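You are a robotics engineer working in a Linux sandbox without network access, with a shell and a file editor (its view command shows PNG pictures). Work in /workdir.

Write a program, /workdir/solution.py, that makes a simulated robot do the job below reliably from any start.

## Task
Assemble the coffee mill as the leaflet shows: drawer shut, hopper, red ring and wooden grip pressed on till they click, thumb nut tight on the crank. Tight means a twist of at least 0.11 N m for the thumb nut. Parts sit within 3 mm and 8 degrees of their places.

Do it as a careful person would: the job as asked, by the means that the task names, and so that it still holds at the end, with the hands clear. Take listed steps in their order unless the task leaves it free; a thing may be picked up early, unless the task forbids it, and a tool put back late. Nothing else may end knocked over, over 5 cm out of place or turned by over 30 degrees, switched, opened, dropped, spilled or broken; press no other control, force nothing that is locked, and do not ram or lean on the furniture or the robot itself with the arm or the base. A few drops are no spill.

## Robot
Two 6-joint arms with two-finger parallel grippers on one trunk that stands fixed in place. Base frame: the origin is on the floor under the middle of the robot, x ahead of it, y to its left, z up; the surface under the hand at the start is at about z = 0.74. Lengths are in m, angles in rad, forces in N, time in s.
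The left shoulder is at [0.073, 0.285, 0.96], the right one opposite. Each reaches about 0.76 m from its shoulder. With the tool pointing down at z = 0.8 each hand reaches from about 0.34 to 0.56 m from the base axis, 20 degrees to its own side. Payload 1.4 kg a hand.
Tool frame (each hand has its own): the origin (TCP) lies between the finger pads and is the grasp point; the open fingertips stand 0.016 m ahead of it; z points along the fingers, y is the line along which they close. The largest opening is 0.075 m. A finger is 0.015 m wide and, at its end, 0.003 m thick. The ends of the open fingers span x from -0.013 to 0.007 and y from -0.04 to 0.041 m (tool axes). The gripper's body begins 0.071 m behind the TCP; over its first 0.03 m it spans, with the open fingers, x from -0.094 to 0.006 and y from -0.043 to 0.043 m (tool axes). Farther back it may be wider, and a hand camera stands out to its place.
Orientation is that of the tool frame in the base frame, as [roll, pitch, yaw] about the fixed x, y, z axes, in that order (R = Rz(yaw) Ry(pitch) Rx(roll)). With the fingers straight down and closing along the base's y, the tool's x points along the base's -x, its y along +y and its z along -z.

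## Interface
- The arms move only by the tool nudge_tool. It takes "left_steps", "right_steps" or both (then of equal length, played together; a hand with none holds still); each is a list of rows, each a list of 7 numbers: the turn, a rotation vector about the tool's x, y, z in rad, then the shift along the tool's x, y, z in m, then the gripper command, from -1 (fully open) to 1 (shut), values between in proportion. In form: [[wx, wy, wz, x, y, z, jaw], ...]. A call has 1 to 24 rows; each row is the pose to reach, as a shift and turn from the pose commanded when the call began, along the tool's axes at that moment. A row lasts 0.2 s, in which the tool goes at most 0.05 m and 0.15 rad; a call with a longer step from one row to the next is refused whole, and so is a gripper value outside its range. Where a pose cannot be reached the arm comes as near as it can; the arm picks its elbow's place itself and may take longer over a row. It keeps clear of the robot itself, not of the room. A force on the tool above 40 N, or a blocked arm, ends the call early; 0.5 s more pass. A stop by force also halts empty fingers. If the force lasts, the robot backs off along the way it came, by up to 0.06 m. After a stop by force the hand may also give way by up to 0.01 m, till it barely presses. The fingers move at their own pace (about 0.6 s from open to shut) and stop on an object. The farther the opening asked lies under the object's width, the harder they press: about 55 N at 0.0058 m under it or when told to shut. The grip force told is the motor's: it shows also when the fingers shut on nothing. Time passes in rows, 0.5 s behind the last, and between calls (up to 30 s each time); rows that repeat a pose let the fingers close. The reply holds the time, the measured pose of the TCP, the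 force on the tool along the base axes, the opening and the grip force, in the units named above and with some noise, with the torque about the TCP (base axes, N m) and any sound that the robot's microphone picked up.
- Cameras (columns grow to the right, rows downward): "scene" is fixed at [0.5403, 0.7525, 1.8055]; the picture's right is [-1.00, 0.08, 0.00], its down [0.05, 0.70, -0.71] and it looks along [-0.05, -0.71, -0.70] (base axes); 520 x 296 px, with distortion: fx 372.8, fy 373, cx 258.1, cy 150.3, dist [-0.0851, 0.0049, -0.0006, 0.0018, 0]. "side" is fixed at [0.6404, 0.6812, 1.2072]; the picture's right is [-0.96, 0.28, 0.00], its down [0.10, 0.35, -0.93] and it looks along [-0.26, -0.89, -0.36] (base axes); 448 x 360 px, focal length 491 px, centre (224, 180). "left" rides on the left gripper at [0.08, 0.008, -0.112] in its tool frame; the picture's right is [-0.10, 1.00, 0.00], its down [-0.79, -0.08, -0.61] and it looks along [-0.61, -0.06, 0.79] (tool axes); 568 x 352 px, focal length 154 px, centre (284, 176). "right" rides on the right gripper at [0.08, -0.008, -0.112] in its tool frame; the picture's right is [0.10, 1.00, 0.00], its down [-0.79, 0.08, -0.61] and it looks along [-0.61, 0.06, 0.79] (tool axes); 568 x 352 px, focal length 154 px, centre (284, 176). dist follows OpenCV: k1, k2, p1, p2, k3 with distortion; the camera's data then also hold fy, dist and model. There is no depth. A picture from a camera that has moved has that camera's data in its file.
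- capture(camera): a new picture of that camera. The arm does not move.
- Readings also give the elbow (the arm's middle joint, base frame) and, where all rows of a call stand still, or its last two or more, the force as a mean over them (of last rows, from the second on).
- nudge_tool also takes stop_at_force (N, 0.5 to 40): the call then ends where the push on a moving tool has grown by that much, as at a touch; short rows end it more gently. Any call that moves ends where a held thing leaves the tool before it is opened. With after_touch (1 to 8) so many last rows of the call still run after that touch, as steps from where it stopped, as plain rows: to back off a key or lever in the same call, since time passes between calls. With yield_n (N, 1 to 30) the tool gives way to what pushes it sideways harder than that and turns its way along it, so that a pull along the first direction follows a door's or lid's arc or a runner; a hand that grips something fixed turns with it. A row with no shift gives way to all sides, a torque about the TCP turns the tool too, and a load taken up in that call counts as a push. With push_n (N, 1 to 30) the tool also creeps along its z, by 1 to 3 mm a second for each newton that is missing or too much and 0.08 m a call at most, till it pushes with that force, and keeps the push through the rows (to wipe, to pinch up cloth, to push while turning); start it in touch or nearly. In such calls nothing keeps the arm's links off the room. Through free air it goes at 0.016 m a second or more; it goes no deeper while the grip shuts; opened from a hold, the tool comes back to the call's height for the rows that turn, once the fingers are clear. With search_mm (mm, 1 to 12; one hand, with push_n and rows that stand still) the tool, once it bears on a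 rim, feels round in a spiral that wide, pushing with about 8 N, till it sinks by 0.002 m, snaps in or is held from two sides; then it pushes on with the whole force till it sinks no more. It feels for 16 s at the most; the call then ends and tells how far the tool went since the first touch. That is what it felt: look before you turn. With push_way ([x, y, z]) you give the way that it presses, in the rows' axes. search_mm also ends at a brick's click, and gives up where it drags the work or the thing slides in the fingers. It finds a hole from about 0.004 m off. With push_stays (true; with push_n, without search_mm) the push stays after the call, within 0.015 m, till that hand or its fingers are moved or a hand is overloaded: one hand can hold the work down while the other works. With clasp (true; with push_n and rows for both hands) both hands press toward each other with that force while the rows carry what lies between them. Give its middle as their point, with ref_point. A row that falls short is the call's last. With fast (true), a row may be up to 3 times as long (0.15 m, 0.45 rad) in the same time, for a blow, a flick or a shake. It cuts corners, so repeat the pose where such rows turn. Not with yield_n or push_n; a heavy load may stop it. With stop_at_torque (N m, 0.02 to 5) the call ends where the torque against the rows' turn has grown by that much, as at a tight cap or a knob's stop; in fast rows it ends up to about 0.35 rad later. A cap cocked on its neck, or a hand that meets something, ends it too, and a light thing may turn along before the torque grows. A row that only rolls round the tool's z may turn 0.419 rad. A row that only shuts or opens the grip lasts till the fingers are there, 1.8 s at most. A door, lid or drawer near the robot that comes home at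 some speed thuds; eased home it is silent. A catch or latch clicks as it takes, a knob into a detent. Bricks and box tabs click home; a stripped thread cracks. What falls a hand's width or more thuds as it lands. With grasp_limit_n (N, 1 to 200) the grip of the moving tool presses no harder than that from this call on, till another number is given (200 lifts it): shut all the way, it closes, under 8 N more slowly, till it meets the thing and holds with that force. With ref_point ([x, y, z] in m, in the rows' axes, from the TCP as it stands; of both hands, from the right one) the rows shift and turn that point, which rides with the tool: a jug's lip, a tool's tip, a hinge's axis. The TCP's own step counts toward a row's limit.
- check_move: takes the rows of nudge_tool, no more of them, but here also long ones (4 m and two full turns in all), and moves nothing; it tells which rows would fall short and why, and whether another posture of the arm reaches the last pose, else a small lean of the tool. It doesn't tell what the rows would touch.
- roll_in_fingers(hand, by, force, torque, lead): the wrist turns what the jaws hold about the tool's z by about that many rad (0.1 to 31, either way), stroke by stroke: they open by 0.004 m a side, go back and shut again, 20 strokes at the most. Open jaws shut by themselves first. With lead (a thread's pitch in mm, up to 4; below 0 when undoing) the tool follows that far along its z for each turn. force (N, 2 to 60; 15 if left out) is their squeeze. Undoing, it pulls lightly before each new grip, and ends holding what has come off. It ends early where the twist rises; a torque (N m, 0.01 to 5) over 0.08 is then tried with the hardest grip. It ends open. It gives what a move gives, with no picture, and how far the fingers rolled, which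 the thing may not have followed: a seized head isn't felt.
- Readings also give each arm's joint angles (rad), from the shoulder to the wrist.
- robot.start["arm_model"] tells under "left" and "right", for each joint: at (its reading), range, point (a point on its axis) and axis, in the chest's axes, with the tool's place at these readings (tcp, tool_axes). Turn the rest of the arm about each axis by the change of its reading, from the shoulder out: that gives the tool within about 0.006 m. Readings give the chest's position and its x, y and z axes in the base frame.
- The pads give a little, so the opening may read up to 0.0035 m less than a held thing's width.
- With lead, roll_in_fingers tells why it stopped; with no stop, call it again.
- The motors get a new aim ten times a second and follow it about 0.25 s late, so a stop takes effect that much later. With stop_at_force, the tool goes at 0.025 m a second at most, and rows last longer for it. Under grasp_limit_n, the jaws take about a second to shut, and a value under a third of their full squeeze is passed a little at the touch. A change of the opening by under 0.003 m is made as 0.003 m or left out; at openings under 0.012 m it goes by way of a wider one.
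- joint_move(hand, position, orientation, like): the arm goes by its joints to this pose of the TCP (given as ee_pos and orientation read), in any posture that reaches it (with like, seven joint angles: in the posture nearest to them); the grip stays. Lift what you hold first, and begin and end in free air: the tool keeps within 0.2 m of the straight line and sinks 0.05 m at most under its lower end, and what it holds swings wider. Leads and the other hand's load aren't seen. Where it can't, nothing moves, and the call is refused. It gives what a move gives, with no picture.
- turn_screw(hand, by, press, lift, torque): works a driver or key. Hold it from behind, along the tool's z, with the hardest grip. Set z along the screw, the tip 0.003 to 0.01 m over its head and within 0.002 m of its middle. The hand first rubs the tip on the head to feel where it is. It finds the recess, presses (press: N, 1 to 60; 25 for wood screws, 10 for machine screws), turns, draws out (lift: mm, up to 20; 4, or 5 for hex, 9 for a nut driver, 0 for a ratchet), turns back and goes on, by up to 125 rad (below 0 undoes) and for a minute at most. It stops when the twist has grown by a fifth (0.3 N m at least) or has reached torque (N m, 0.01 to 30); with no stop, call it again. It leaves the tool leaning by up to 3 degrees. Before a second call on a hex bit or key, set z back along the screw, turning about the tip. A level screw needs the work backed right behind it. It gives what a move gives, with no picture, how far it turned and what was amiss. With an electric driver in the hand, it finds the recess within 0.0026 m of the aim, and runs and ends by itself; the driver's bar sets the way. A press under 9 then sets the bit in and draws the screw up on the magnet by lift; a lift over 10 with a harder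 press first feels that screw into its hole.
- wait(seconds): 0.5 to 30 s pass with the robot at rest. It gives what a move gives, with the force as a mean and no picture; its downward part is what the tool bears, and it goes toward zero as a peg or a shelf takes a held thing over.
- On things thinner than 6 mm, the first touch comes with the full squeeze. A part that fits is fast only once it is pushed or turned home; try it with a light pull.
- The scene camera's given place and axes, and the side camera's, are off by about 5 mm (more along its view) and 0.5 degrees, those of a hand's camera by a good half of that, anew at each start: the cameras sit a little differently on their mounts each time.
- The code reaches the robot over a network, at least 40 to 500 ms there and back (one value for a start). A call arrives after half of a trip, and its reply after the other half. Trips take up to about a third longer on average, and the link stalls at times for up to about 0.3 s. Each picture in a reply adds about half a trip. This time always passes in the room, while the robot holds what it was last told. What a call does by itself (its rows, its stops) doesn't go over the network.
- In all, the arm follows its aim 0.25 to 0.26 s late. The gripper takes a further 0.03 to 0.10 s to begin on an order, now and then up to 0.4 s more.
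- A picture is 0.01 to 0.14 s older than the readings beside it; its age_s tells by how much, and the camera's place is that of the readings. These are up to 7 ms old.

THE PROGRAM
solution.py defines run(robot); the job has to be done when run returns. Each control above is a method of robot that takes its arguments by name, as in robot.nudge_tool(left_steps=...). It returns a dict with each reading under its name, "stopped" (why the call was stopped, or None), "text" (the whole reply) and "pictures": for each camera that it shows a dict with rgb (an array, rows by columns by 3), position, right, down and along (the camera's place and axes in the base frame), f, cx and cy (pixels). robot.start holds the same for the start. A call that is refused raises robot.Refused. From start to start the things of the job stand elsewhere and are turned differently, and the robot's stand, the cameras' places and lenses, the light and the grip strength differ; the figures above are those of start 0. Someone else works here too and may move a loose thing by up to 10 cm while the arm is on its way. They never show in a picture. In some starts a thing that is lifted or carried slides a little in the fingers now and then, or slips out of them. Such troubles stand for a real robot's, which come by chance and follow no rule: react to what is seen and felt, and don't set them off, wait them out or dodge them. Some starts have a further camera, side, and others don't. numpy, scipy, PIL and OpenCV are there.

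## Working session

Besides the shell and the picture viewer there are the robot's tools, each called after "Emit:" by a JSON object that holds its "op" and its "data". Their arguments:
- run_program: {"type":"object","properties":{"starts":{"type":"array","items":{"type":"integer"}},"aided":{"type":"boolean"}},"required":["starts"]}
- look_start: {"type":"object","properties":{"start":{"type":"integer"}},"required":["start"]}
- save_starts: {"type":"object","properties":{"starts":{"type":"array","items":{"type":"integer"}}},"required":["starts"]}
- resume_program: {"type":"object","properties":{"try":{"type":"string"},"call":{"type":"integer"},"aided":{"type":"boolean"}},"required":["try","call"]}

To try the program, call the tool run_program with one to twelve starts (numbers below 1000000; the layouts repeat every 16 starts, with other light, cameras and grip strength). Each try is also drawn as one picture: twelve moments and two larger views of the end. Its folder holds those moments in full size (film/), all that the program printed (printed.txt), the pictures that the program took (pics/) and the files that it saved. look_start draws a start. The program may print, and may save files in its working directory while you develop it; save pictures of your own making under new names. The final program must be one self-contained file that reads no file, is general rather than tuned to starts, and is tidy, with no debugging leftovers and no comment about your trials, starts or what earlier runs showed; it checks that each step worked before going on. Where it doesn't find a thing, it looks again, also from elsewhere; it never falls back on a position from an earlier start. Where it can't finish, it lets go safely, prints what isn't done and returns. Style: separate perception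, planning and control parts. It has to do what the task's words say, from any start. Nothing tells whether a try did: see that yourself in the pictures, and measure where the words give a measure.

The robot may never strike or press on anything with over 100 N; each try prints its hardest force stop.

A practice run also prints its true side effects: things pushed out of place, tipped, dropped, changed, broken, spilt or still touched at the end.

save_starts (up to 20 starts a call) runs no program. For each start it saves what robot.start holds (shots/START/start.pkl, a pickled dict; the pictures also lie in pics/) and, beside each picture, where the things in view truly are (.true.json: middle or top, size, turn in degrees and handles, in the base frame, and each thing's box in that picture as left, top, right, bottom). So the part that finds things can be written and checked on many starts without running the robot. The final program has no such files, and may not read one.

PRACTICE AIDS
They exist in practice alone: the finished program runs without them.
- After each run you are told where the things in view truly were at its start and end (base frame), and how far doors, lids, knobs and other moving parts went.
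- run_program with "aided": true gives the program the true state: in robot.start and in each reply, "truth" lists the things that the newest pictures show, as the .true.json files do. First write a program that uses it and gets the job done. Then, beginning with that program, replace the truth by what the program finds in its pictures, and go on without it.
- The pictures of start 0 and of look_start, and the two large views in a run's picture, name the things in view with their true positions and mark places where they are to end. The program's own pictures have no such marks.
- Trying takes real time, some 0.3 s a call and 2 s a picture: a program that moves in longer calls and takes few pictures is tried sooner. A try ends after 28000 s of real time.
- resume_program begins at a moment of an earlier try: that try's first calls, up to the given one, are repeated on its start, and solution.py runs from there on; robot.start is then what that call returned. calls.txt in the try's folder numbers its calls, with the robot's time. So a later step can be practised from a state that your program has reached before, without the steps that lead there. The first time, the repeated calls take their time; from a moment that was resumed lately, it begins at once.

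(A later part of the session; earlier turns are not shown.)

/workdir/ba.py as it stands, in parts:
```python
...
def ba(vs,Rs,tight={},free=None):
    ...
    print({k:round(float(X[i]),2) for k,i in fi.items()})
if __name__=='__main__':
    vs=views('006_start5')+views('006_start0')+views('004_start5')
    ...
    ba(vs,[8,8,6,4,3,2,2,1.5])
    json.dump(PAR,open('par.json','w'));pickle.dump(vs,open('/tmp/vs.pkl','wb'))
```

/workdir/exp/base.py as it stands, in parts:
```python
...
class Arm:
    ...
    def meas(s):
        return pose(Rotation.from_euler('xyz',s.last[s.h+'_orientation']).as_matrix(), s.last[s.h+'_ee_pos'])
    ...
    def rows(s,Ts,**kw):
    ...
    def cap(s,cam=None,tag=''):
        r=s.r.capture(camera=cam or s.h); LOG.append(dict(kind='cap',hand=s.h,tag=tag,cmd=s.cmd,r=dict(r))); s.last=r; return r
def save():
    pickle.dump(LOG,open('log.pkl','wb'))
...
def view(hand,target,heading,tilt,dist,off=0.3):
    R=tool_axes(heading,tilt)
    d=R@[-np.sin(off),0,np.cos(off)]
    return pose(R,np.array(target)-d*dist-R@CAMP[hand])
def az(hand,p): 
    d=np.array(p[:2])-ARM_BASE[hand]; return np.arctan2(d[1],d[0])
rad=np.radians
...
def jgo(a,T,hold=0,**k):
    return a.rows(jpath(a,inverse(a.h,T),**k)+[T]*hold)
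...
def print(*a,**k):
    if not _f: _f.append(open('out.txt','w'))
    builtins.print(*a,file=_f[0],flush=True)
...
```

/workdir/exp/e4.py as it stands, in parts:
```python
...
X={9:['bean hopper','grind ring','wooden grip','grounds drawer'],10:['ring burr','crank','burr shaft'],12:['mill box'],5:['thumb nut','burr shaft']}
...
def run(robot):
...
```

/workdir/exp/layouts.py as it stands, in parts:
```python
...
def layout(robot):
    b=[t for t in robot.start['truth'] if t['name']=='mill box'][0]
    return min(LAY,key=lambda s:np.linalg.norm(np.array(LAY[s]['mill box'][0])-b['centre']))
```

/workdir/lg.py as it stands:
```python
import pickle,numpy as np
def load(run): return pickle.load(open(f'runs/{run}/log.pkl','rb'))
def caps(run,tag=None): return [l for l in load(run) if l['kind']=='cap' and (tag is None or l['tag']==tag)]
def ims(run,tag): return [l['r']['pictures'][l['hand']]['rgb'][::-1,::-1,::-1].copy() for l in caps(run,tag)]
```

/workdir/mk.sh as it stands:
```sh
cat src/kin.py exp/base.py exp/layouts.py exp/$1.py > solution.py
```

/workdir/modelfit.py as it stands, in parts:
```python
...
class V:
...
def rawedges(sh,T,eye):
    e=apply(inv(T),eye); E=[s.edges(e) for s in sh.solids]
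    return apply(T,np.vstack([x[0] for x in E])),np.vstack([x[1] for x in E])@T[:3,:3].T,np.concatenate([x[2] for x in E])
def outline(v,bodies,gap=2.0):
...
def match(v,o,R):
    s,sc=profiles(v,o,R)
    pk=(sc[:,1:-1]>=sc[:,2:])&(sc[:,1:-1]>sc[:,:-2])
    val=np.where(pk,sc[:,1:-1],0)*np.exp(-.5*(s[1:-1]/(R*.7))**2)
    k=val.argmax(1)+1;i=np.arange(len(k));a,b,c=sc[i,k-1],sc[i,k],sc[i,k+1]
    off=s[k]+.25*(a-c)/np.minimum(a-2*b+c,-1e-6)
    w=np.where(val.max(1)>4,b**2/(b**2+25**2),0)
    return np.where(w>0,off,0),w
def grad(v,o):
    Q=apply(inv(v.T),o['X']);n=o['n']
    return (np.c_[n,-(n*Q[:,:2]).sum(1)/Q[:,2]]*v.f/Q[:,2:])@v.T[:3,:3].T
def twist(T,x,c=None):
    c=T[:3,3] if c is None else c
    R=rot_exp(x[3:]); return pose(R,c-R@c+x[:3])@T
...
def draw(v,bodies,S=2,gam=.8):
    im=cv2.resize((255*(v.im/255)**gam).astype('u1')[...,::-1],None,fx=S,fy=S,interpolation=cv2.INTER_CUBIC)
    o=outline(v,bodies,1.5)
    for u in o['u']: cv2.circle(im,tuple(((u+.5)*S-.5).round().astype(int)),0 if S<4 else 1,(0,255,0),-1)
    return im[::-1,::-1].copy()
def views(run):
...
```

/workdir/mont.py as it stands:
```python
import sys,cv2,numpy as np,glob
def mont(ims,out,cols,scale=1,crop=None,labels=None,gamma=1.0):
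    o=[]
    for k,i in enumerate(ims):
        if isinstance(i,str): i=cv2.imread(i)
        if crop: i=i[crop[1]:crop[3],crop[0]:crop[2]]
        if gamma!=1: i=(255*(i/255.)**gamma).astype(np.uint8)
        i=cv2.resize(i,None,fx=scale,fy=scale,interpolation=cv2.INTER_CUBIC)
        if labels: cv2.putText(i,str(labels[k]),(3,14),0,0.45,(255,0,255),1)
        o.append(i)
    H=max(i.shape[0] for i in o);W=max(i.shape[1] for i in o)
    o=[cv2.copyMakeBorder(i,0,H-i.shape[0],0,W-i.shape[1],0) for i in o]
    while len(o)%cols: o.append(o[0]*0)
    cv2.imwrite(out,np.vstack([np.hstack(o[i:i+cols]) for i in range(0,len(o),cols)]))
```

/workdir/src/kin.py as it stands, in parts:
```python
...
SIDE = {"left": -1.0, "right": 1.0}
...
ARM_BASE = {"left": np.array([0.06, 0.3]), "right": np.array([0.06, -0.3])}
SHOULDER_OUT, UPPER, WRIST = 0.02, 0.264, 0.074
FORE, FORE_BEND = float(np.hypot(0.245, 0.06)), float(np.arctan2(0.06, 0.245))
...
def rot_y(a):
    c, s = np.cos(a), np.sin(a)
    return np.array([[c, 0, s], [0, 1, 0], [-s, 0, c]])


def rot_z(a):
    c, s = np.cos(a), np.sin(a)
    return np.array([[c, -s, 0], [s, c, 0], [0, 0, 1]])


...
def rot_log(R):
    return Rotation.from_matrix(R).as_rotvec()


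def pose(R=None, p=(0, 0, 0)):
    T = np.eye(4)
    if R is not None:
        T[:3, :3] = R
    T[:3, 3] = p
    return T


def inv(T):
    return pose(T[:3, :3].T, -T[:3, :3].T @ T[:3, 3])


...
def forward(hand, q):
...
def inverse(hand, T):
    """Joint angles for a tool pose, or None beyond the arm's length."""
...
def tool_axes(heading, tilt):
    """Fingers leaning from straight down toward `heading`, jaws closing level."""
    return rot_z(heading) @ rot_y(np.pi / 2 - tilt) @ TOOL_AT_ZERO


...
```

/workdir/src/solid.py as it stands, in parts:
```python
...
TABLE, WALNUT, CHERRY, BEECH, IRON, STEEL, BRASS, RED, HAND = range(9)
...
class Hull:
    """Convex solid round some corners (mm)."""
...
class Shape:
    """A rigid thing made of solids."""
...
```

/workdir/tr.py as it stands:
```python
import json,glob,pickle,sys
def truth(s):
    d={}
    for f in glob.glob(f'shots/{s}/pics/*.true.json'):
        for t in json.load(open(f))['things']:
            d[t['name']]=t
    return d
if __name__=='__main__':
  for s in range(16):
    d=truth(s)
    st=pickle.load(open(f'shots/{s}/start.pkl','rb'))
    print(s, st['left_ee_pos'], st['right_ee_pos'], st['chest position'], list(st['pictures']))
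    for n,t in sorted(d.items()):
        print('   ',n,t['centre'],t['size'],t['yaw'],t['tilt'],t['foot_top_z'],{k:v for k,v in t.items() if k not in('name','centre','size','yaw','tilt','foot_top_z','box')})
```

View /workdir/v/a.png

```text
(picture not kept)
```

```bash
cd /workdir; cat > armfit.py <<'E'
from modelfit import *
from scipy.optimize import least_squares
def mount0(h):
    s=SIDE[h];R=np.array([[.0975*s,-.7872,-.6089],[.9952,.077*s,.0597*s],[0,-.6118,.791]])
    return pose(Rotation.from_matrix(R).as_matrix(),[.08,-.0078*s,-.1112])
def levers(h,q):
    a=q[1]+q[2]-np.pi/2;T=forward(h,q);Rb=rot_z(SIDE[h]*q[0]);z=Rb.T@T[:3,2]
    l4=WRIST*np.cos(a+q[3])+.07*z[0]
    l3=l4+1.6*FORE*np.cos(a-FORE_BEND);l2=l3+2.8*UPPER*np.sin(q[1])
    l5=np.cross(z,[0,0,-1])@(rot_y(a+q[3])@[0,0,-SIDE[h]])*.07
    return np.array([0,l2,l3,l4,l5,0])
def fit(vs,terms,verbose=True):
    h=vs[0].h;M0=mount0(h)
    for v in vs:
        v.q6=inverse(h,v.T0@inv(M0));v.lv=levers(h,v.q6);v.lag=np.tanh((inverse(h,v.cmd)-v.q6)/.003)
        C=np.linalg.inv(v.H/1.5**2+np.eye(6))+np.diag([3e-4**2]*3+[.001**2]*3);v.W=np.linalg.cholesky(np.linalg.inv(C)).T
    def pred(x,v):
        q=v.q6+x[:6]+x[12:18]*v.lv+x[18:24]*v.lag+x[30:36]*(v.q6-[0,.8,1.5,.5,1.57,0])
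        return twist(forward(h,q),x[24:30],np.array([*ARM_BASE[h],.96]))@twist(M0,x[6:12])
    def d(x,v): P=pred(x,v);return np.r_[v.T[:3,3]-P[:3,3],rot_log(v.T[:3,:3]@P[:3,:3].T)]
    sg=np.r_[[.05]*6,[.004]*3,[.006]*3,[.1]*6,[.02]*6,[.01]*3,[.02]*3,[.03]*6]
    on=np.repeat([c in terms for c in 'omgbBs'],6)
    def full(y): x=np.zeros(36);x[on]=y*sg[on];return x
    r=least_squares(lambda y:np.r_[np.concatenate([v.W@d(full(y),v) for v in vs]),y],np.zeros(on.sum()),loss='soft_l1',f_scale=2)
    x=full(r.x);D=np.array([d(x,v) for v in vs])
    for v in vs: v.Tp=pred(x,v)
    print(h,terms,'cost %.0f'%r.cost,'n',len(vs),'med',np.median(abs(D),0)*1e3)
    if verbose:
        for c,row in zip('omgbBs',x.reshape(6,6)):
            if c in terms: print('    ',c,row*1e3)
    return x,D
if __name__=='__main__':
    vs=pickle.load(open('/tmp/vs.pkl','rb'))
    for st,h in [('start5','right'),('start5','left'),('start0','right')]:
        u=[v for v in vs if v.run.endswith(st) and v.h==h and v.q>.6 and v.tag!='press' and not v.read['stopped']]
        for t in ['om','omg','omb','omB','oms','omgb']: fit(u,t,t in('om','omgb'))
E
python3 armfit.py
```

```text
right om cost 634 n 30 med [0.71 1.63 0.55 2.96 1.33 3.49]
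     o [-17.62  26.95 -30.77  39.98 -15.06 -33.91]
     m [-4.86 -2.79  3.72 -9.73  3.08  0.35]
right omg cost 611 n 30 med [0.59 1.65 0.61 3.13 0.98 2.38]
right omb cost 567 n 30 med [0.49 1.68 0.54 2.92 1.52 1.95]
right omB cost 211 n 30 med [0.3  0.59 0.26 1.97 1.54 2.48]
right oms cost 556 n 30 med [0.69 1.46 0.57 2.67 1.89 4.1 ]
right omgb cost 547 n 30 med [0.61 1.62 0.56 3.34 1.37 1.81]
     o [-19.93  32.7  -36.63  34.39 -15.51 -35.23]
     m [-5.58 -2.56  3.1  -9.53  1.98  0.28]
     g [  0.   -10.76  18.     5.89 102.69  -0.  ]
     b [-3.09  5.63  0.49 -1.58 -1.17 -2.75]
left om cost 386 n 25 med [0.54 1.05 0.7  2.16 1.53 2.03]
     o [-2.77  4.55 -3.23 15.38  3.96 17.63]
     m [-2.27 -1.43  0.67  5.75  0.06  0.1 ]
left omg cost 349 n 25 med [0.61 0.93 0.6  2.2  1.76 2.15]
left omb cost 324 n 25 med [0.54 0.65 0.51 1.95 2.27 1.87]
left omB cost 216 n 25 med [0.31 0.91 0.3  1.26 1.47 1.36]
left oms cost 351 n 25 med [0.63 0.64 0.7  2.02 1.98 2.57]
left omgb cost 292 n 25 med [0.51 0.49 0.46 2.29 2.07 1.48]
     o [ -2.23   8.31 -21.34   8.66   4.62  18.19]
     m [-1.92 -1.67  0.95  5.95 -2.27  0.17]
     g [-0.   -2.61 44.04 81.94 90.48  0.  ]
     b [-2.88 -2.04 -2.19 -2.8  -0.73 -1.61]
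right om cost 1316 n 26 med [1.15 4.12 1.03 3.85 2.42 3.04]
     o [-13.27  27.8  -35.13  58.39 -22.17   5.05]
     m [-8.31  2.76  7.25 -9.52  0.87 -0.54]
right omg cost 1257 n 26 med [0.95 4.56 0.83 3.61 1.79 3.42]
right omb cost 1259 n 26 med [1.43 4.2  1.25 4.   2.57 4.55]
right omB cost 166 n 26 med [0.49 0.55 0.48 2.15 2.13 2.27]
right oms cost 840 n 26 med [0.88 1.6  0.67 4.26 2.75 9.65]
right omgb cost 1208 n 26 med [0.93 4.35 0.92 4.07 3.06 4.6 ]
     o [-12.59  22.65 -36.16  44.85 -21.19   7.23]
     m [-9.7   2.61  8.61 -9.97 -3.57 -0.47]
     g [  0.    -9.89  25.82 111.04 114.15   0.  ]
     b [ 5.26  8.98 -4.78 -8.96  1.35  4.44]
```

```bash
cd /workdir; python3 -c "
from armfit import *
vs=pickle.load(open('/tmp/vs.pkl','rb'))
for st,h in [('start5','right'),('start5','left'),('start0','right')]:
    u=[v for v in vs if v.run.endswith(st) and v.h==h and v.q>.6 and v.tag!='press' and not v.read['stopped']]
    for t in ['omB','omBg','omBb','omBs','omBgb']: fit(u,t,t in('omB','omBgb'))
"
```

```text
right omB cost 211 n 30 med [0.3  0.59 0.26 1.97 1.54 2.48]
     o [-10.25  27.94  -4.02  29.74 -26.74 -24.78]
     m [-2.25 -2.6   4.71 -2.69  2.26  0.38]
     B [  7.17  -0.06   1.82  -4.6  -19.27  -1.64]
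right omBg cost 181 n 30 med [0.34 0.59 0.24 1.43 1.04 2.31]
right omBb cost 185 n 30 med [0.33 0.64 0.24 1.81 1.54 2.24]
right omBs cost 179 n 30 med [0.35 0.56 0.3  1.78 1.1  1.67]
right omBgb cost 160 n 30 med [0.29 0.66 0.2  1.39 1.02 2.16]
     o [-11.14  18.74  -7.19  28.94 -26.64 -25.25]
     m [-2.85 -2.61  5.27 -2.6  -0.05  0.39]
     g [  0.     1.21  14.33  45.3  153.76   0.  ]
     b [-1.44  2.27 -0.36 -2.05  0.33 -0.65]
     B [  7.31   0.12   0.77  -4.95 -17.98  -1.78]
left omB cost 216 n 25 med [0.31 0.91 0.3  1.26 1.47 1.36]
     o [ 1.81 17.63  2.68 11.02 -2.07 25.09]
     m [-1.77 -1.46  0.69  2.03  3.84  0.02]
     B [  1.5    2.3   -0.55   1.41 -19.55  -0.29]
left omBg cost 197 n 25 med [0.41 0.66 0.34 0.79 1.07 1.61]
left omBb cost 156 n 25 med [0.19 0.38 0.3  1.51 1.55 1.3 ]
left omBs cost 201 n 25 med [0.38 0.71 0.32 0.68 1.14 1.8 ]
left omBgb cost 137 n 25 med [0.26 0.23 0.33 0.85 0.95 0.7 ]
     o [ 1.63 -1.38  5.57 11.47 -1.   24.64]
     m [-1.98 -1.6   0.03  3.21  1.54  0.06]
     g [-0.   12.88 -3.7  67.03 88.05 -0.  ]
     b [-2.86 -0.43 -1.41 -3.49 -0.67 -0.7 ]
     B [  2.43   1.6   -4.16   0.97 -19.42  -0.26]
right omB cost 166 n 26 med [0.49 0.55 0.48 2.15 2.13 2.27]
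     o [ -3.76  15.16  13.71  41.04 -28.27  14.2 ]
     m [-6.47  2.76  5.43 -3.23  2.36 -0.43]
     B [ 13.57  -1.61  -0.74  -0.05 -20.4   -0.6 ]
right omBg cost 123 n 26 med [0.3  0.45 0.48 1.69 2.37 2.33]
right omBb cost 144 n 26 med [0.52 0.54 0.49 1.93 2.39 2.3 ]
right omBs cost 119 n 26 med [0.46 0.34 0.32 1.28 1.79 2.01]
right omBgb cost 100 n 26 med [0.34 0.51 0.42 1.48 2.52 1.76]
     o [ -3.39   0.56  14.72  41.94 -28.59  13.71]
     m [-6.27  2.87  6.09 -2.44 -0.44 -0.47]
     g [  0.     9.38   6.88  61.74 128.06  -0.  ]
     b [-2.2  -0.18  0.3   0.08  0.16 -0.63]
     B [ 14.77  -1.78  -1.14   0.11 -18.44  -0.54]
```

```bash
cd /workdir
cat > exp/e5.py <<'E'
def run(robot):
    A={h:Arm(robot,h) for h in SIDE};a=A['right'];b=A['left']
    jgo(b,pose(tool_axes(0,.2),[.3,.35,.97]))
    p=np.array([.42,-0.1,.93])
    T0=pose(tool_axes(az('right',p),rad(20)),p)
    jgo(a,T0,2);rng=np.random.default_rng(0)
    D=np.array([5,15,8,9,7,6])*1e-3
    for mode in ['lead','d1','d2','d1big','int']:
      for rep in range(4):
        T=T0.copy();T[:3,3]+=rng.uniform(-.012,.012,3);qt=inverse('right',T);off=np.zeros(6);es=[];sg=np.zeros(6)
        for it in range(7):
            q=inverse('right',a.meas());e=qt-q
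            if mode=='lead':
                s=np.where(abs(e)>.001,np.sign(e),sg)
                off=np.where(s==sg,off+e*.8,s*D*.7);sg=s
                a.rows([forward('right',qt+off)])
            elif mode=='int':
                if it: off+=e*.8
                a.rows([forward('right',qt+off)])
            else:
                if it: off+=e*.6
                n=1 if mode!='d2' else 2
                am=np.linspace(*((3,.6) if mode=='d1big' else (1.6,.5)),14//n if n==1 else 10)
                a.rows([forward('right',qt+off+D*[1,1,-1,-1,-1,1]*x*(-1)**i) for i,x in enumerate(am) for _ in range(n)]+[forward('right',qt+off)])
            d=(a.meas()[:3,3]-T[:3,3])*1e3;es.append('%.1f/%4.1f'%(np.hypot(*d[:2]),d[2]))
        print(mode,*es,(off*1e3).round(0))
    if 'truth' in robot.start and layout(robot)==5:
      p=np.array([.36,-.05,.97])
      for jaw in [1,0,-.5,-1]:
        a.jaw=b.jaw=jaw;a.rows([a.cmd]*4);b.rows([b.cmd]*4);a.cap(tag='jaw');b.cap(tag='jaw')
      for dh in [-90,-45,0,45,90]:
        jgo(a,pose(tool_axes(az('right',p)+rad(dh),rad(5)),p),2)
        jgo(b,view('left',p+[0.02,0,.06],az('left',p),rad(80),.24,.1),2);b.cap(tag='hand');b.cap('side',tag='hand')
    save()
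E
sh mk.sh e5
```

```text
(no output)
```

Emit:
{"op": "run_program", "data": {"starts": [5,8], "aided": true}}

```text
start 5: the program ran to its end; ended at 417 s after 178 calls; force stops 0; side effects: none; picture: runs/007_start5/film.png
truly, at the start (base frame, m): mill box middle [0.532, 0.043, 0.788], turned -91.0 degrees; grounds drawer middle [0.517, 0.198, 0.762], turned -86.0 degrees; ring burr middle [0.33, -0.008, 0.75], turned 116.0 degrees; burr shaft middle [0.527, 0.306, 0.807], turned -102.0 degrees; crank middle [0.523, -0.221, 0.752], turned 78.0 degrees; bean hopper middle [0.628, -0.089, 0.77], turned 97.0 degrees; grind ring middle [0.642, 0.105, 0.747], turned 147.0 degrees; thumb nut middle [0.38, -0.208, 0.749], turned -2.0 degrees; wooden grip middle [0.415, -0.097, 0.758], turned 103.0 degrees; shaft block middle [0.527, 0.306, 0.751], turned -102.0 degrees
truly, at the end (base frame, m): mill box middle [0.532, 0.043, 0.788], turned -91.0 degrees; grounds drawer middle [0.517, 0.198, 0.762], turned -86.0 degrees; ring burr middle [0.33, -0.008, 0.75], turned 116.0 degrees; burr shaft middle [0.527, 0.306, 0.807], turned -102.0 degrees; crank middle [0.523, -0.221, 0.752], turned 78.0 degrees; bean hopper middle [0.628, -0.089, 0.77], turned 97.0 degrees; grind ring middle [0.642, 0.105, 0.747], turned 147.0 degrees; thumb nut middle [0.38, -0.208, 0.749], turned -2.0 degrees; wooden grip middle [0.415, -0.097, 0.758], turned 103.0 degrees; shaft block middle [0.527, 0.306, 0.751], turned -102.0 degrees

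start 8: the program ran to its end; ended at 428 s after 142 calls; force stops 0; side effects: none; picture: runs/007_start8/film.png
truly, at the start (base frame, m): mill box middle [0.637, 0.136, 0.788], turned 117.0 degrees; grounds drawer middle [0.378, 0.17, 0.762], turned -179.0 degrees; ring burr middle [0.417, 0.397, 0.75], turned -132.0 degrees; burr shaft middle [0.67, 0.292, 0.807], turned -82.0 degrees; crank middle [0.379, -0.004, 0.752], turned 103.0 degrees; bean hopper middle [0.515, -0.042, 0.77], turned -45.0 degrees; grind ring middle [0.509, 0.159, 0.747], turned 137.0 degrees; thumb nut middle [0.609, -0.173, 0.749], turned -37.0 degrees; wooden grip middle [0.391, -0.12, 0.758], turned 161.0 degrees; shaft block middle [0.67, 0.292, 0.751], turned -82.0 degrees
truly, at the end (base frame, m): mill box middle [0.637, 0.136, 0.788], turned 117.0 degrees; grounds drawer middle [0.378, 0.17, 0.762], turned -179.0 degrees; ring burr middle [0.417, 0.397, 0.75], turned -132.0 degrees; burr shaft middle [0.67, 0.292, 0.807], turned -82.0 degrees; crank middle [0.379, -0.004, 0.752], turned 103.0 degrees; bean hopper middle [0.515, -0.042, 0.77], turned -45.0 degrees; grind ring middle [0.509, 0.159, 0.747], turned 137.0 degrees; thumb nut middle [0.609, -0.173, 0.749], turned -37.0 degrees; wooden grip middle [0.391, -0.12, 0.758], turned 161.0 degrees; shaft block middle [0.67, 0.292, 0.751], turned -82.0 degrees
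```

```bash
cd /workdir; cat runs/007*/out.txt
```

```text
lead 1.0/ 1.4 1.4/-3.6 0.3/-1.6 0.1/ 0.3 0.7/ 0.4 0.6/ 0.4 0.6/ 0.2 [ -3.  12. -12.   6.  -7.  -5.]
lead 1.6/-3.9 1.1/ 1.0 1.4/ 2.5 1.1/ 0.1 2.0/-0.6 0.8/-0.1 1.3/-0.0 [  3. -10.   5.  -6.  -5.   4.]
lead 2.2/-2.7 2.5/-0.3 0.3/-0.2 1.8/-1.3 1.5/-0.9 0.6/ 0.5 1.1/-0.3 [-3. 10. -6.  6. -5. -4.]
lead 0.6/ 0.3 0.6/-0.2 0.3/-0.2 0.3/-0.2 0.3/-0.1 0.3/-0.1 0.4/ 0.2 [ -4.   8.  -2. -11. -14.  -3.]
d1 0.8/-1.3 0.7/-0.7 0.1/-0.4 1.1/-0.1 0.8/-0.3 1.0/ 0.4 0.8/-0.1 [-1. -1. -4. -2. -3. -1.]
d1 1.5/-1.7 0.8/ 0.4 0.9/ 0.3 2.2/-0.6 1.3/-0.5 1.0/-0.6 0.8/-0.2 [-1. -3. -1.  1. -2. -3.]
d1 1.1/-0.1 1.1/-0.4 1.1/-1.5 0.7/ 0.0 0.2/ 0.4 0.6/ 0.0 0.4/-1.1 [-0. -4.  3. -4. -2.  2.]
d1 1.8/-2.6 0.4/-0.2 1.1/-0.0 0.5/ 0.6 0.5/ 0.9 0.9/ 0.5 0.3/ 0.2 [-1. -2.  1. -4. -3. -4.]
d2 0.4/-0.0 0.9/-0.5 1.0/-2.2 0.8/ 0.3 1.3/-0.2 0.7/-0.3 0.6/ 0.7 [-0. -3. -3. -0. -2.  0.]
d2 1.0/-1.7 0.3/ 0.1 0.9/-0.8 0.6/ 0.7 0.7/ 0.6 1.7/ 0.2 0.8/-1.2 [-1.  1. -3. -4. -3. -3.]
d2 1.1/-0.9 1.4/-0.4 0.5/-1.1 0.4/ 0.1 0.8/-0.1 1.0/-0.4 0.2/-0.3 [ 0. -5.  1. -7. -1.  0.]
d2 0.3/-0.1 0.4/-0.0 1.1/-1.2 0.8/-0.0 0.3/-0.5 1.9/-0.8 0.8/ 0.1 [-1. -5.  1. -5. -2.  1.]
d1big 0.9/-1.1 0.7/-0.6 0.3/-0.7 0.5/-0.7 0.9/-0.2 0.5/-0.4 0.8/ 1.2 [ 1. -6.  1. -3. -1.  1.]
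d1big 0.8/-1.6 1.2/ 0.7 0.3/ 1.0 0.9/-1.0 0.2/ 0.2 0.9/-2.1 2.3/-0.2 [-0. -4. -0. -3. -2. -2.]
d1big 1.0/-0.4 1.2/-1.5 1.1/-0.9 1.2/ 0.5 0.7/ 1.0 2.0/-0.8 0.8/-0.9 [-0. -5.  3. -2. -2.  0.]
d1big 1.2/-1.1 0.8/ 0.4 0.4/-0.5 0.4/-0.9 1.2/ 0.8 0.3/ 0.4 1.4/-1.6 [-0.  1. -2. -3. -1. -1.]
int 2.4/-3.2 1.8/-0.9 0.2/ 0.2 0.9/ 0.2 2.5/-0.1 2.2/-0.3 1.9/-0.5 [  0. -11.   4.  -4.   0.  -5.]
int 0.9/ 7.6 0.5/-0.6 0.5/-0.6 0.4/-0.5 0.3/-0.6 0.4/-0.5 0.3/-1.1 [ -3.   7.   5. -11.  -4.  -4.]
int 1.3/-3.6 0.6/-0.6 1.2/ 1.1 1.2/ 1.1 0.8/ 0.9 0.7/ 0.8 0.7/ 0.8 [ -2.  -2.   3. -13. -11.  -5.]
int 5.6/ 0.4 0.8/-0.0 0.4/ 0.1 3.0/ 0.8 1.9/ 0.3 0.9/-1.6 0.6/-1.2 [-1. -2.  3. -5. -2. -2.]
lead 2.0/ 2.3 0.5/-0.7 1.0/-1.5 1.5/-1.4 1.0/-0.2 0.6/ 1.0 1.2/ 0.8 [  3. -11.   6.  -8.  -5.  -4.]
lead 1.7/-4.0 1.2/ 1.2 1.4/ 0.8 1.6/ 0.2 0.6/-0.0 0.6/-0.9 0.7/-0.9 [  3.  13. -12.   7.   5.  -3.]
lead 2.9/-1.6 1.4/-0.5 1.4/ 0.7 0.9/ 0.6 0.6/-0.3 0.9/-0.1 0.7/ 0.3 [  3. -10.  -7.  -6.   5.  -4.]
lead 0.8/ 0.3 1.2/-1.8 0.8/-0.9 0.5/-0.7 1.6/ 0.2 0.9/ 0.1 1.4/ 0.3 [-3. 10. -6.  7. -7.  4.]
d1 0.7/-2.2 0.4/-1.5 0.5/-0.5 1.2/-0.0 0.7/-0.1 0.1/ 0.3 0.7/ 0.7 [-0. -5. -2.  1.  1.  2.]
d1 0.4/-1.8 0.6/-0.5 0.8/-0.7 0.9/ 0.4 0.2/ 0.7 0.8/ 0.0 1.0/-0.2 [ 0. -2. -2.  1.  0.  2.]
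d1 0.6/-1.8 0.3/-1.2 0.4/-0.5 0.8/ 0.3 1.3/ 0.4 0.8/ 0.2 1.1/-0.3 [ 1. -4.  1. -1.  0.  1.]
d1 2.0/-3.1 0.1/-1.4 0.1/-0.0 1.3/ 0.9 0.9/ 0.6 0.9/ 0.1 0.7/ 0.5 [-1. -3. -2.  1. -1.  1.]
d2 1.1/-2.4 1.6/ 0.3 1.1/-0.1 1.1/-0.1 1.3/ 0.9 0.3/-0.0 1.1/-0.1 [-0. -2. -0. -1. -1.  2.]
d2 1.2/-0.7 0.4/-1.7 1.2/-0.2 1.3/-0.0 1.8/ 0.4 0.6/ 0.3 0.7/ 1.1 [ 0. -2. -1.  1. -1.  2.]
d2 1.8/-1.0 2.4/ 0.4 1.6/ 0.1 0.6/-1.5 1.3/ 0.6 0.5/-0.6 0.7/-0.6 [-1. -0. -4.  0. -1.  2.]
d2 1.9/-0.9 0.4/-0.1 0.3/-0.6 0.6/-0.6 0.5/-0.1 0.2/-0.0 1.1/ 0.9 [-1. -2. -2. -3. -2.  1.]
d1big 0.9/-1.5 0.7/ 0.3 0.7/-0.0 0.5/ 0.1 0.7/-0.3 0.3/ 0.2 0.6/-1.3 [-2. -1. -1. -2. -1.  1.]
d1big 0.4/-1.7 2.1/-1.0 1.3/-0.5 0.9/ 1.0 0.8/-0.2 0.3/ 0.1 1.0/-0.3 [-1. -1. -3. -1. -3. -0.]
d1big 1.1/-2.8 0.8/ 0.0 1.1/-0.1 0.1/-0.1 0.7/ 0.3 0.4/ 0.7 0.6/ 0.5 [-1. -3.  0. -1. -2.  1.]
d1big 1.2/-2.4 0.8/ 0.6 0.6/ 1.1 0.6/-1.7 0.8/-0.1 1.1/ 0.0 1.1/-0.1 [-0. -5.  3. -3. -2. -1.]
int 1.6/-4.3 0.8/-2.8 1.0/ 2.1 0.8/ 1.3 0.8/ 1.3 0.7/ 1.2 0.7/ 1.3 [-1. -1. -2. -1. -3.  1.]
int 1.0/ 7.6 0.3/ 0.7 0.4/-0.8 0.3/-1.2 0.3/-1.2 0.4/-1.2 0.4/-1.1 [-3.  7.  2. -4. -5.  0.]
int 1.7/-5.5 1.5/ 1.9 0.3/ 1.6 0.1/ 1.4 1.8/-1.8 1.9/-1.8 1.8/-1.7 [ -3. -15.   9.  -9.  -5.  -2.]
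int 4.6/ 2.2 1.0/-1.0 1.0/ 0.3 1.9/ 0.4 2.3/ 0.7 0.5/-2.0 0.1/-2.9 [ -1. -10.  16. -17.   1.   3.]
```

```bash
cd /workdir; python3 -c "
from modelfit import *
vs=views('007_start5')
o=[cv2.resize((255*(v.im/255)**.5).astype('u1')[130:330,120:450,::-1],None,fx=2,fy=2,interpolation=cv2.INTER_CUBIC) for v in (vs[0],vs[6])]
o=[np.hstack(o),np.hstack([cv2.resize((255*(v.im/255)**.5).astype('u1')[::-1,::-1,::-1][170:,190:390],None,fx=1.33,fy=1.33) for v in vs[8:]])]
mont(o,'v/a.png',1)
"
```

```text
(no output)
```

View /workdir/v/a.png

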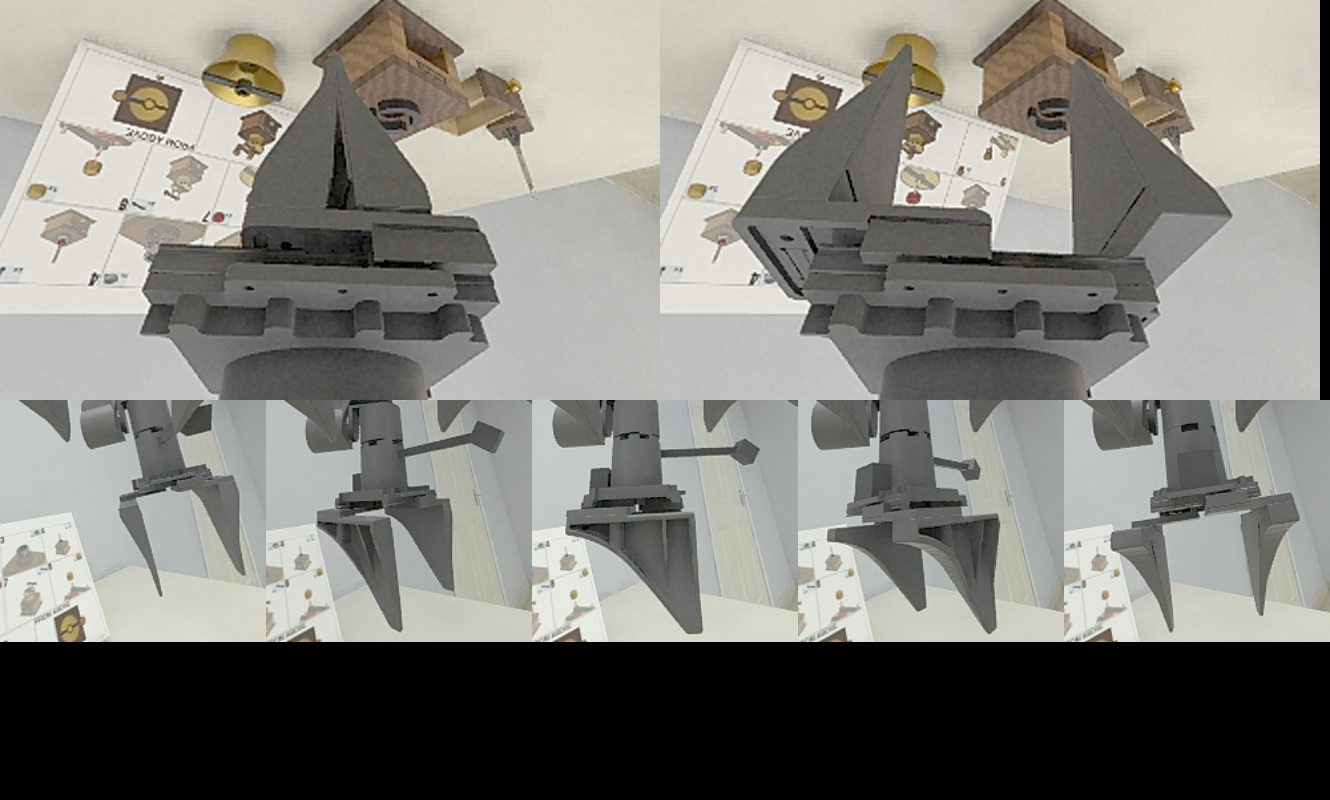

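```bash
cd /workdir; cat > fingerfit.py <<'E'
import modelfit as M
from armfit import *
ZS=[16,0,-20,-42,-58,-68]
# xf, xb, yi, yo per section
F0=np.array([[3,-3,0,2],[4,-11,0,5],[5,-24,1,11],[6,-44,2,20],[6,-72,2.5,25],[6,-92,3,26]],float)
def finger(F,s):
    return Shape(*[Hull([(x,s*y,ZS[j]) for j in(i,i+1) for x in F[j,:2] for y in F[j,2:]],HAND) for i in range(len(ZS)-1)])
def variants(F):
    rec=[];orig=M.spaced
    def r(l): s=orig(l);rec.append(s);return s
    M.spaced=r;base=[finger(F,1),finger(F,-1)];out=[]
    for k in range(F.size):
        it=iter(rec);M.spaced=lambda l:next(it);G=F.copy();G.flat[k]+=.005
        out.append([finger(G,1),finger(G,-1)])
    M.spaced=orig;return base,out
cal=pickle.load(open('/tmp/vs.pkl','rb'));C={}
for h in SIDE: C[h]=fit([v for v in cal if v.run.endswith('start5') and v.h==h and v.q>.6 and v.tag!='press' and not v.read['stopped']],'omB')[0]
def tool(h,r):
    q=inverse(h,pose(Rotation.from_euler('xyz',r[h+'_orientation']).as_matrix(),r[h+'_ee_pos']));x=C[h]
    return twist(forward(h,q+x[:6]),x[24:30],np.array([*ARM_BASE[h],.96]))
vs=[];G={}
for s in range(16):
    st=pickle.load(open(f'shots/{s}/start.pkl','rb'))
    for h in SIDE:
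        v=V(st['pictures'][h]);v.g=(s,h);v.w=st[h+'_grip_width'];G[v.g]=mount0(h);v.mask[232:]=0;vs.append(v)
for i,v in enumerate(views('007_start5')):
    if v.tag=='jaw': v.mask[3:232,3:-3]=1;v.mask[232:]=0;v.g=(5,v.h);v.w=v.read[v.h+'_grip_width'];print(v.w,end=' ')
    else: v.g=i;G[i]=inv(tool('right',v.read))@tool('left',v.read)@twist(mount0('left'),C['left'][6:12]);v.w=.075
    vs.append(v)
F=F0.copy();gi={g:F.size+6*i for i,g in enumerate(G)};N=F.size+6*len(G);X=np.zeros(N);sig=np.r_[[2.]*F.size,([.003]*3+[.003]*3)*len(G)]/4
bodies=lambda v,f:[(f[0],pose(None,[0,v.w/2,0])),(f[1],pose(None,[0,-v.w/2,0]))]
for R in [12,10,8,6,4,3,2,2,1.5]:
    base,var=variants(F);Js=[];os_=[];ws=[]
    for v in vs:
        v.T=twist(G[v.g],X[gi[v.g]:][:6]);B=bodies(v,base);o=outline(v,B);off,w=match(v,o,R);g=grad(v,o);J=np.zeros((len(g),N));eye=v.T[:3,3]
        w=w*(o['X'][:,2]>-.066)
        J[:,gi[v.g]:gi[v.g]+6]=-np.c_[g,np.cross(o['X']-eye,g)]
        for b in(0,1):
            m=o['own']==b
            for k,f in enumerate(var): J[m,k]=((rawedges(f[b],B[b][1],eye)[0][o['idx'][m]]-o['X'][m])*g[m]).sum(1)/.005
        Js.append(J);os_.append(off);ws.append(w)
    J=np.vstack(Js);off=np.concatenate(os_);w=np.concatenate(ws);x=np.zeros(N)
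    for sg in(R,R/2,R/3):
        ww=w/(1+((off-J@x)/sg)**2)**2;x=np.linalg.solve(J.T*ww@J+np.diag(sig**-2.),J.T@(ww*off)-X/sig**2)
    X+=x;F=F0+X[:F.size].reshape(F.shape);print(R,round(np.median(abs(off[w>.3])),2),end='; ')
print(F)
A=np.array([X[i:i+6] for g,i in gi.items() if isinstance(g,tuple)])*1e3;print(A.mean(0),A.std(0))
for g in [(5,'left'),(5,'right'),(0,'right'),8,9,10,11,12]: print(g,X[gi[g]:][:6]*1e3)
mont([draw(v,bodies(v,base),2,.6)[200:450,270:860] for v in (vs[32],vs[38])]+[draw(v,bodies(v,base),3,.6)[730:1056,560:1150] for v in (vs[-3],vs[-1])],'v/a.png',2)
E
python3 fingerfit.py
```

```text
left omB cost 216 n 25 med [0.31 0.91 0.3  1.26 1.47 1.36]
     o [ 1.81 17.63  2.68 11.02 -2.07 25.09]
     m [-1.77 -1.46  0.69  2.03  3.84  0.02]
     B [  1.5    2.3   -0.55   1.41 -19.55  -0.29]
right omB cost 211 n 30 med [0.3  0.59 0.26 1.97 1.54 2.48]
     o [-10.25  27.94  -4.02  29.74 -26.74 -24.78]
     m [-2.25 -2.6   4.71 -2.69  2.26  0.38]
     B [  7.17  -0.06   1.82  -4.6  -19.27  -1.64]
0.0 0.0 0.038 0.038 0.056 0.056 0.075 0.075 12 2.77; 10 0.36; 8 0.31; 6 0.29; 4 0.28; 3 0.28; 2 0.28; 2 0.31; 1.5 0.31; [[  5.68  -3.13   0.16   3.06]
 [  5.35 -11.95  -1.01   5.84]
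 [  6.49 -26.56  -0.63  10.58]
 [  6.95 -45.     0.81  19.72]
 [  8.05 -72.27   2.73  24.07]
 [  4.87 -92.01   3.06  23.88]]
[-0.04 -0.15 -0.19  0.01 -0.03  0.01] [2.19 1.66 0.98 0.16 0.2  0.23]
(5, 'left') [-1.56 -2.02 -0.81  0.15 -0.21  0.34]
(5, 'right') [-2.64 -2.42  2.57 -0.33 -0.02  0.52]
(0, 'right') [-4.4   2.6  -0.36 -0.13 -0.37 -0.3 ]
8 [-0.86  4.97  0.5  -0.33  0.04 -1.22]
9 [-2.99  1.57 -1.71  0.18 -0.5  -0.73]
10 [-1.83 -1.61 -3.15  0.64 -0.03 -0.31]
11 [ 0.   -2.49 -3.36  0.63  0.55 -0.38]
12 [ 1.25 -3.54 -1.73  0.18  0.4  -0.88]
```

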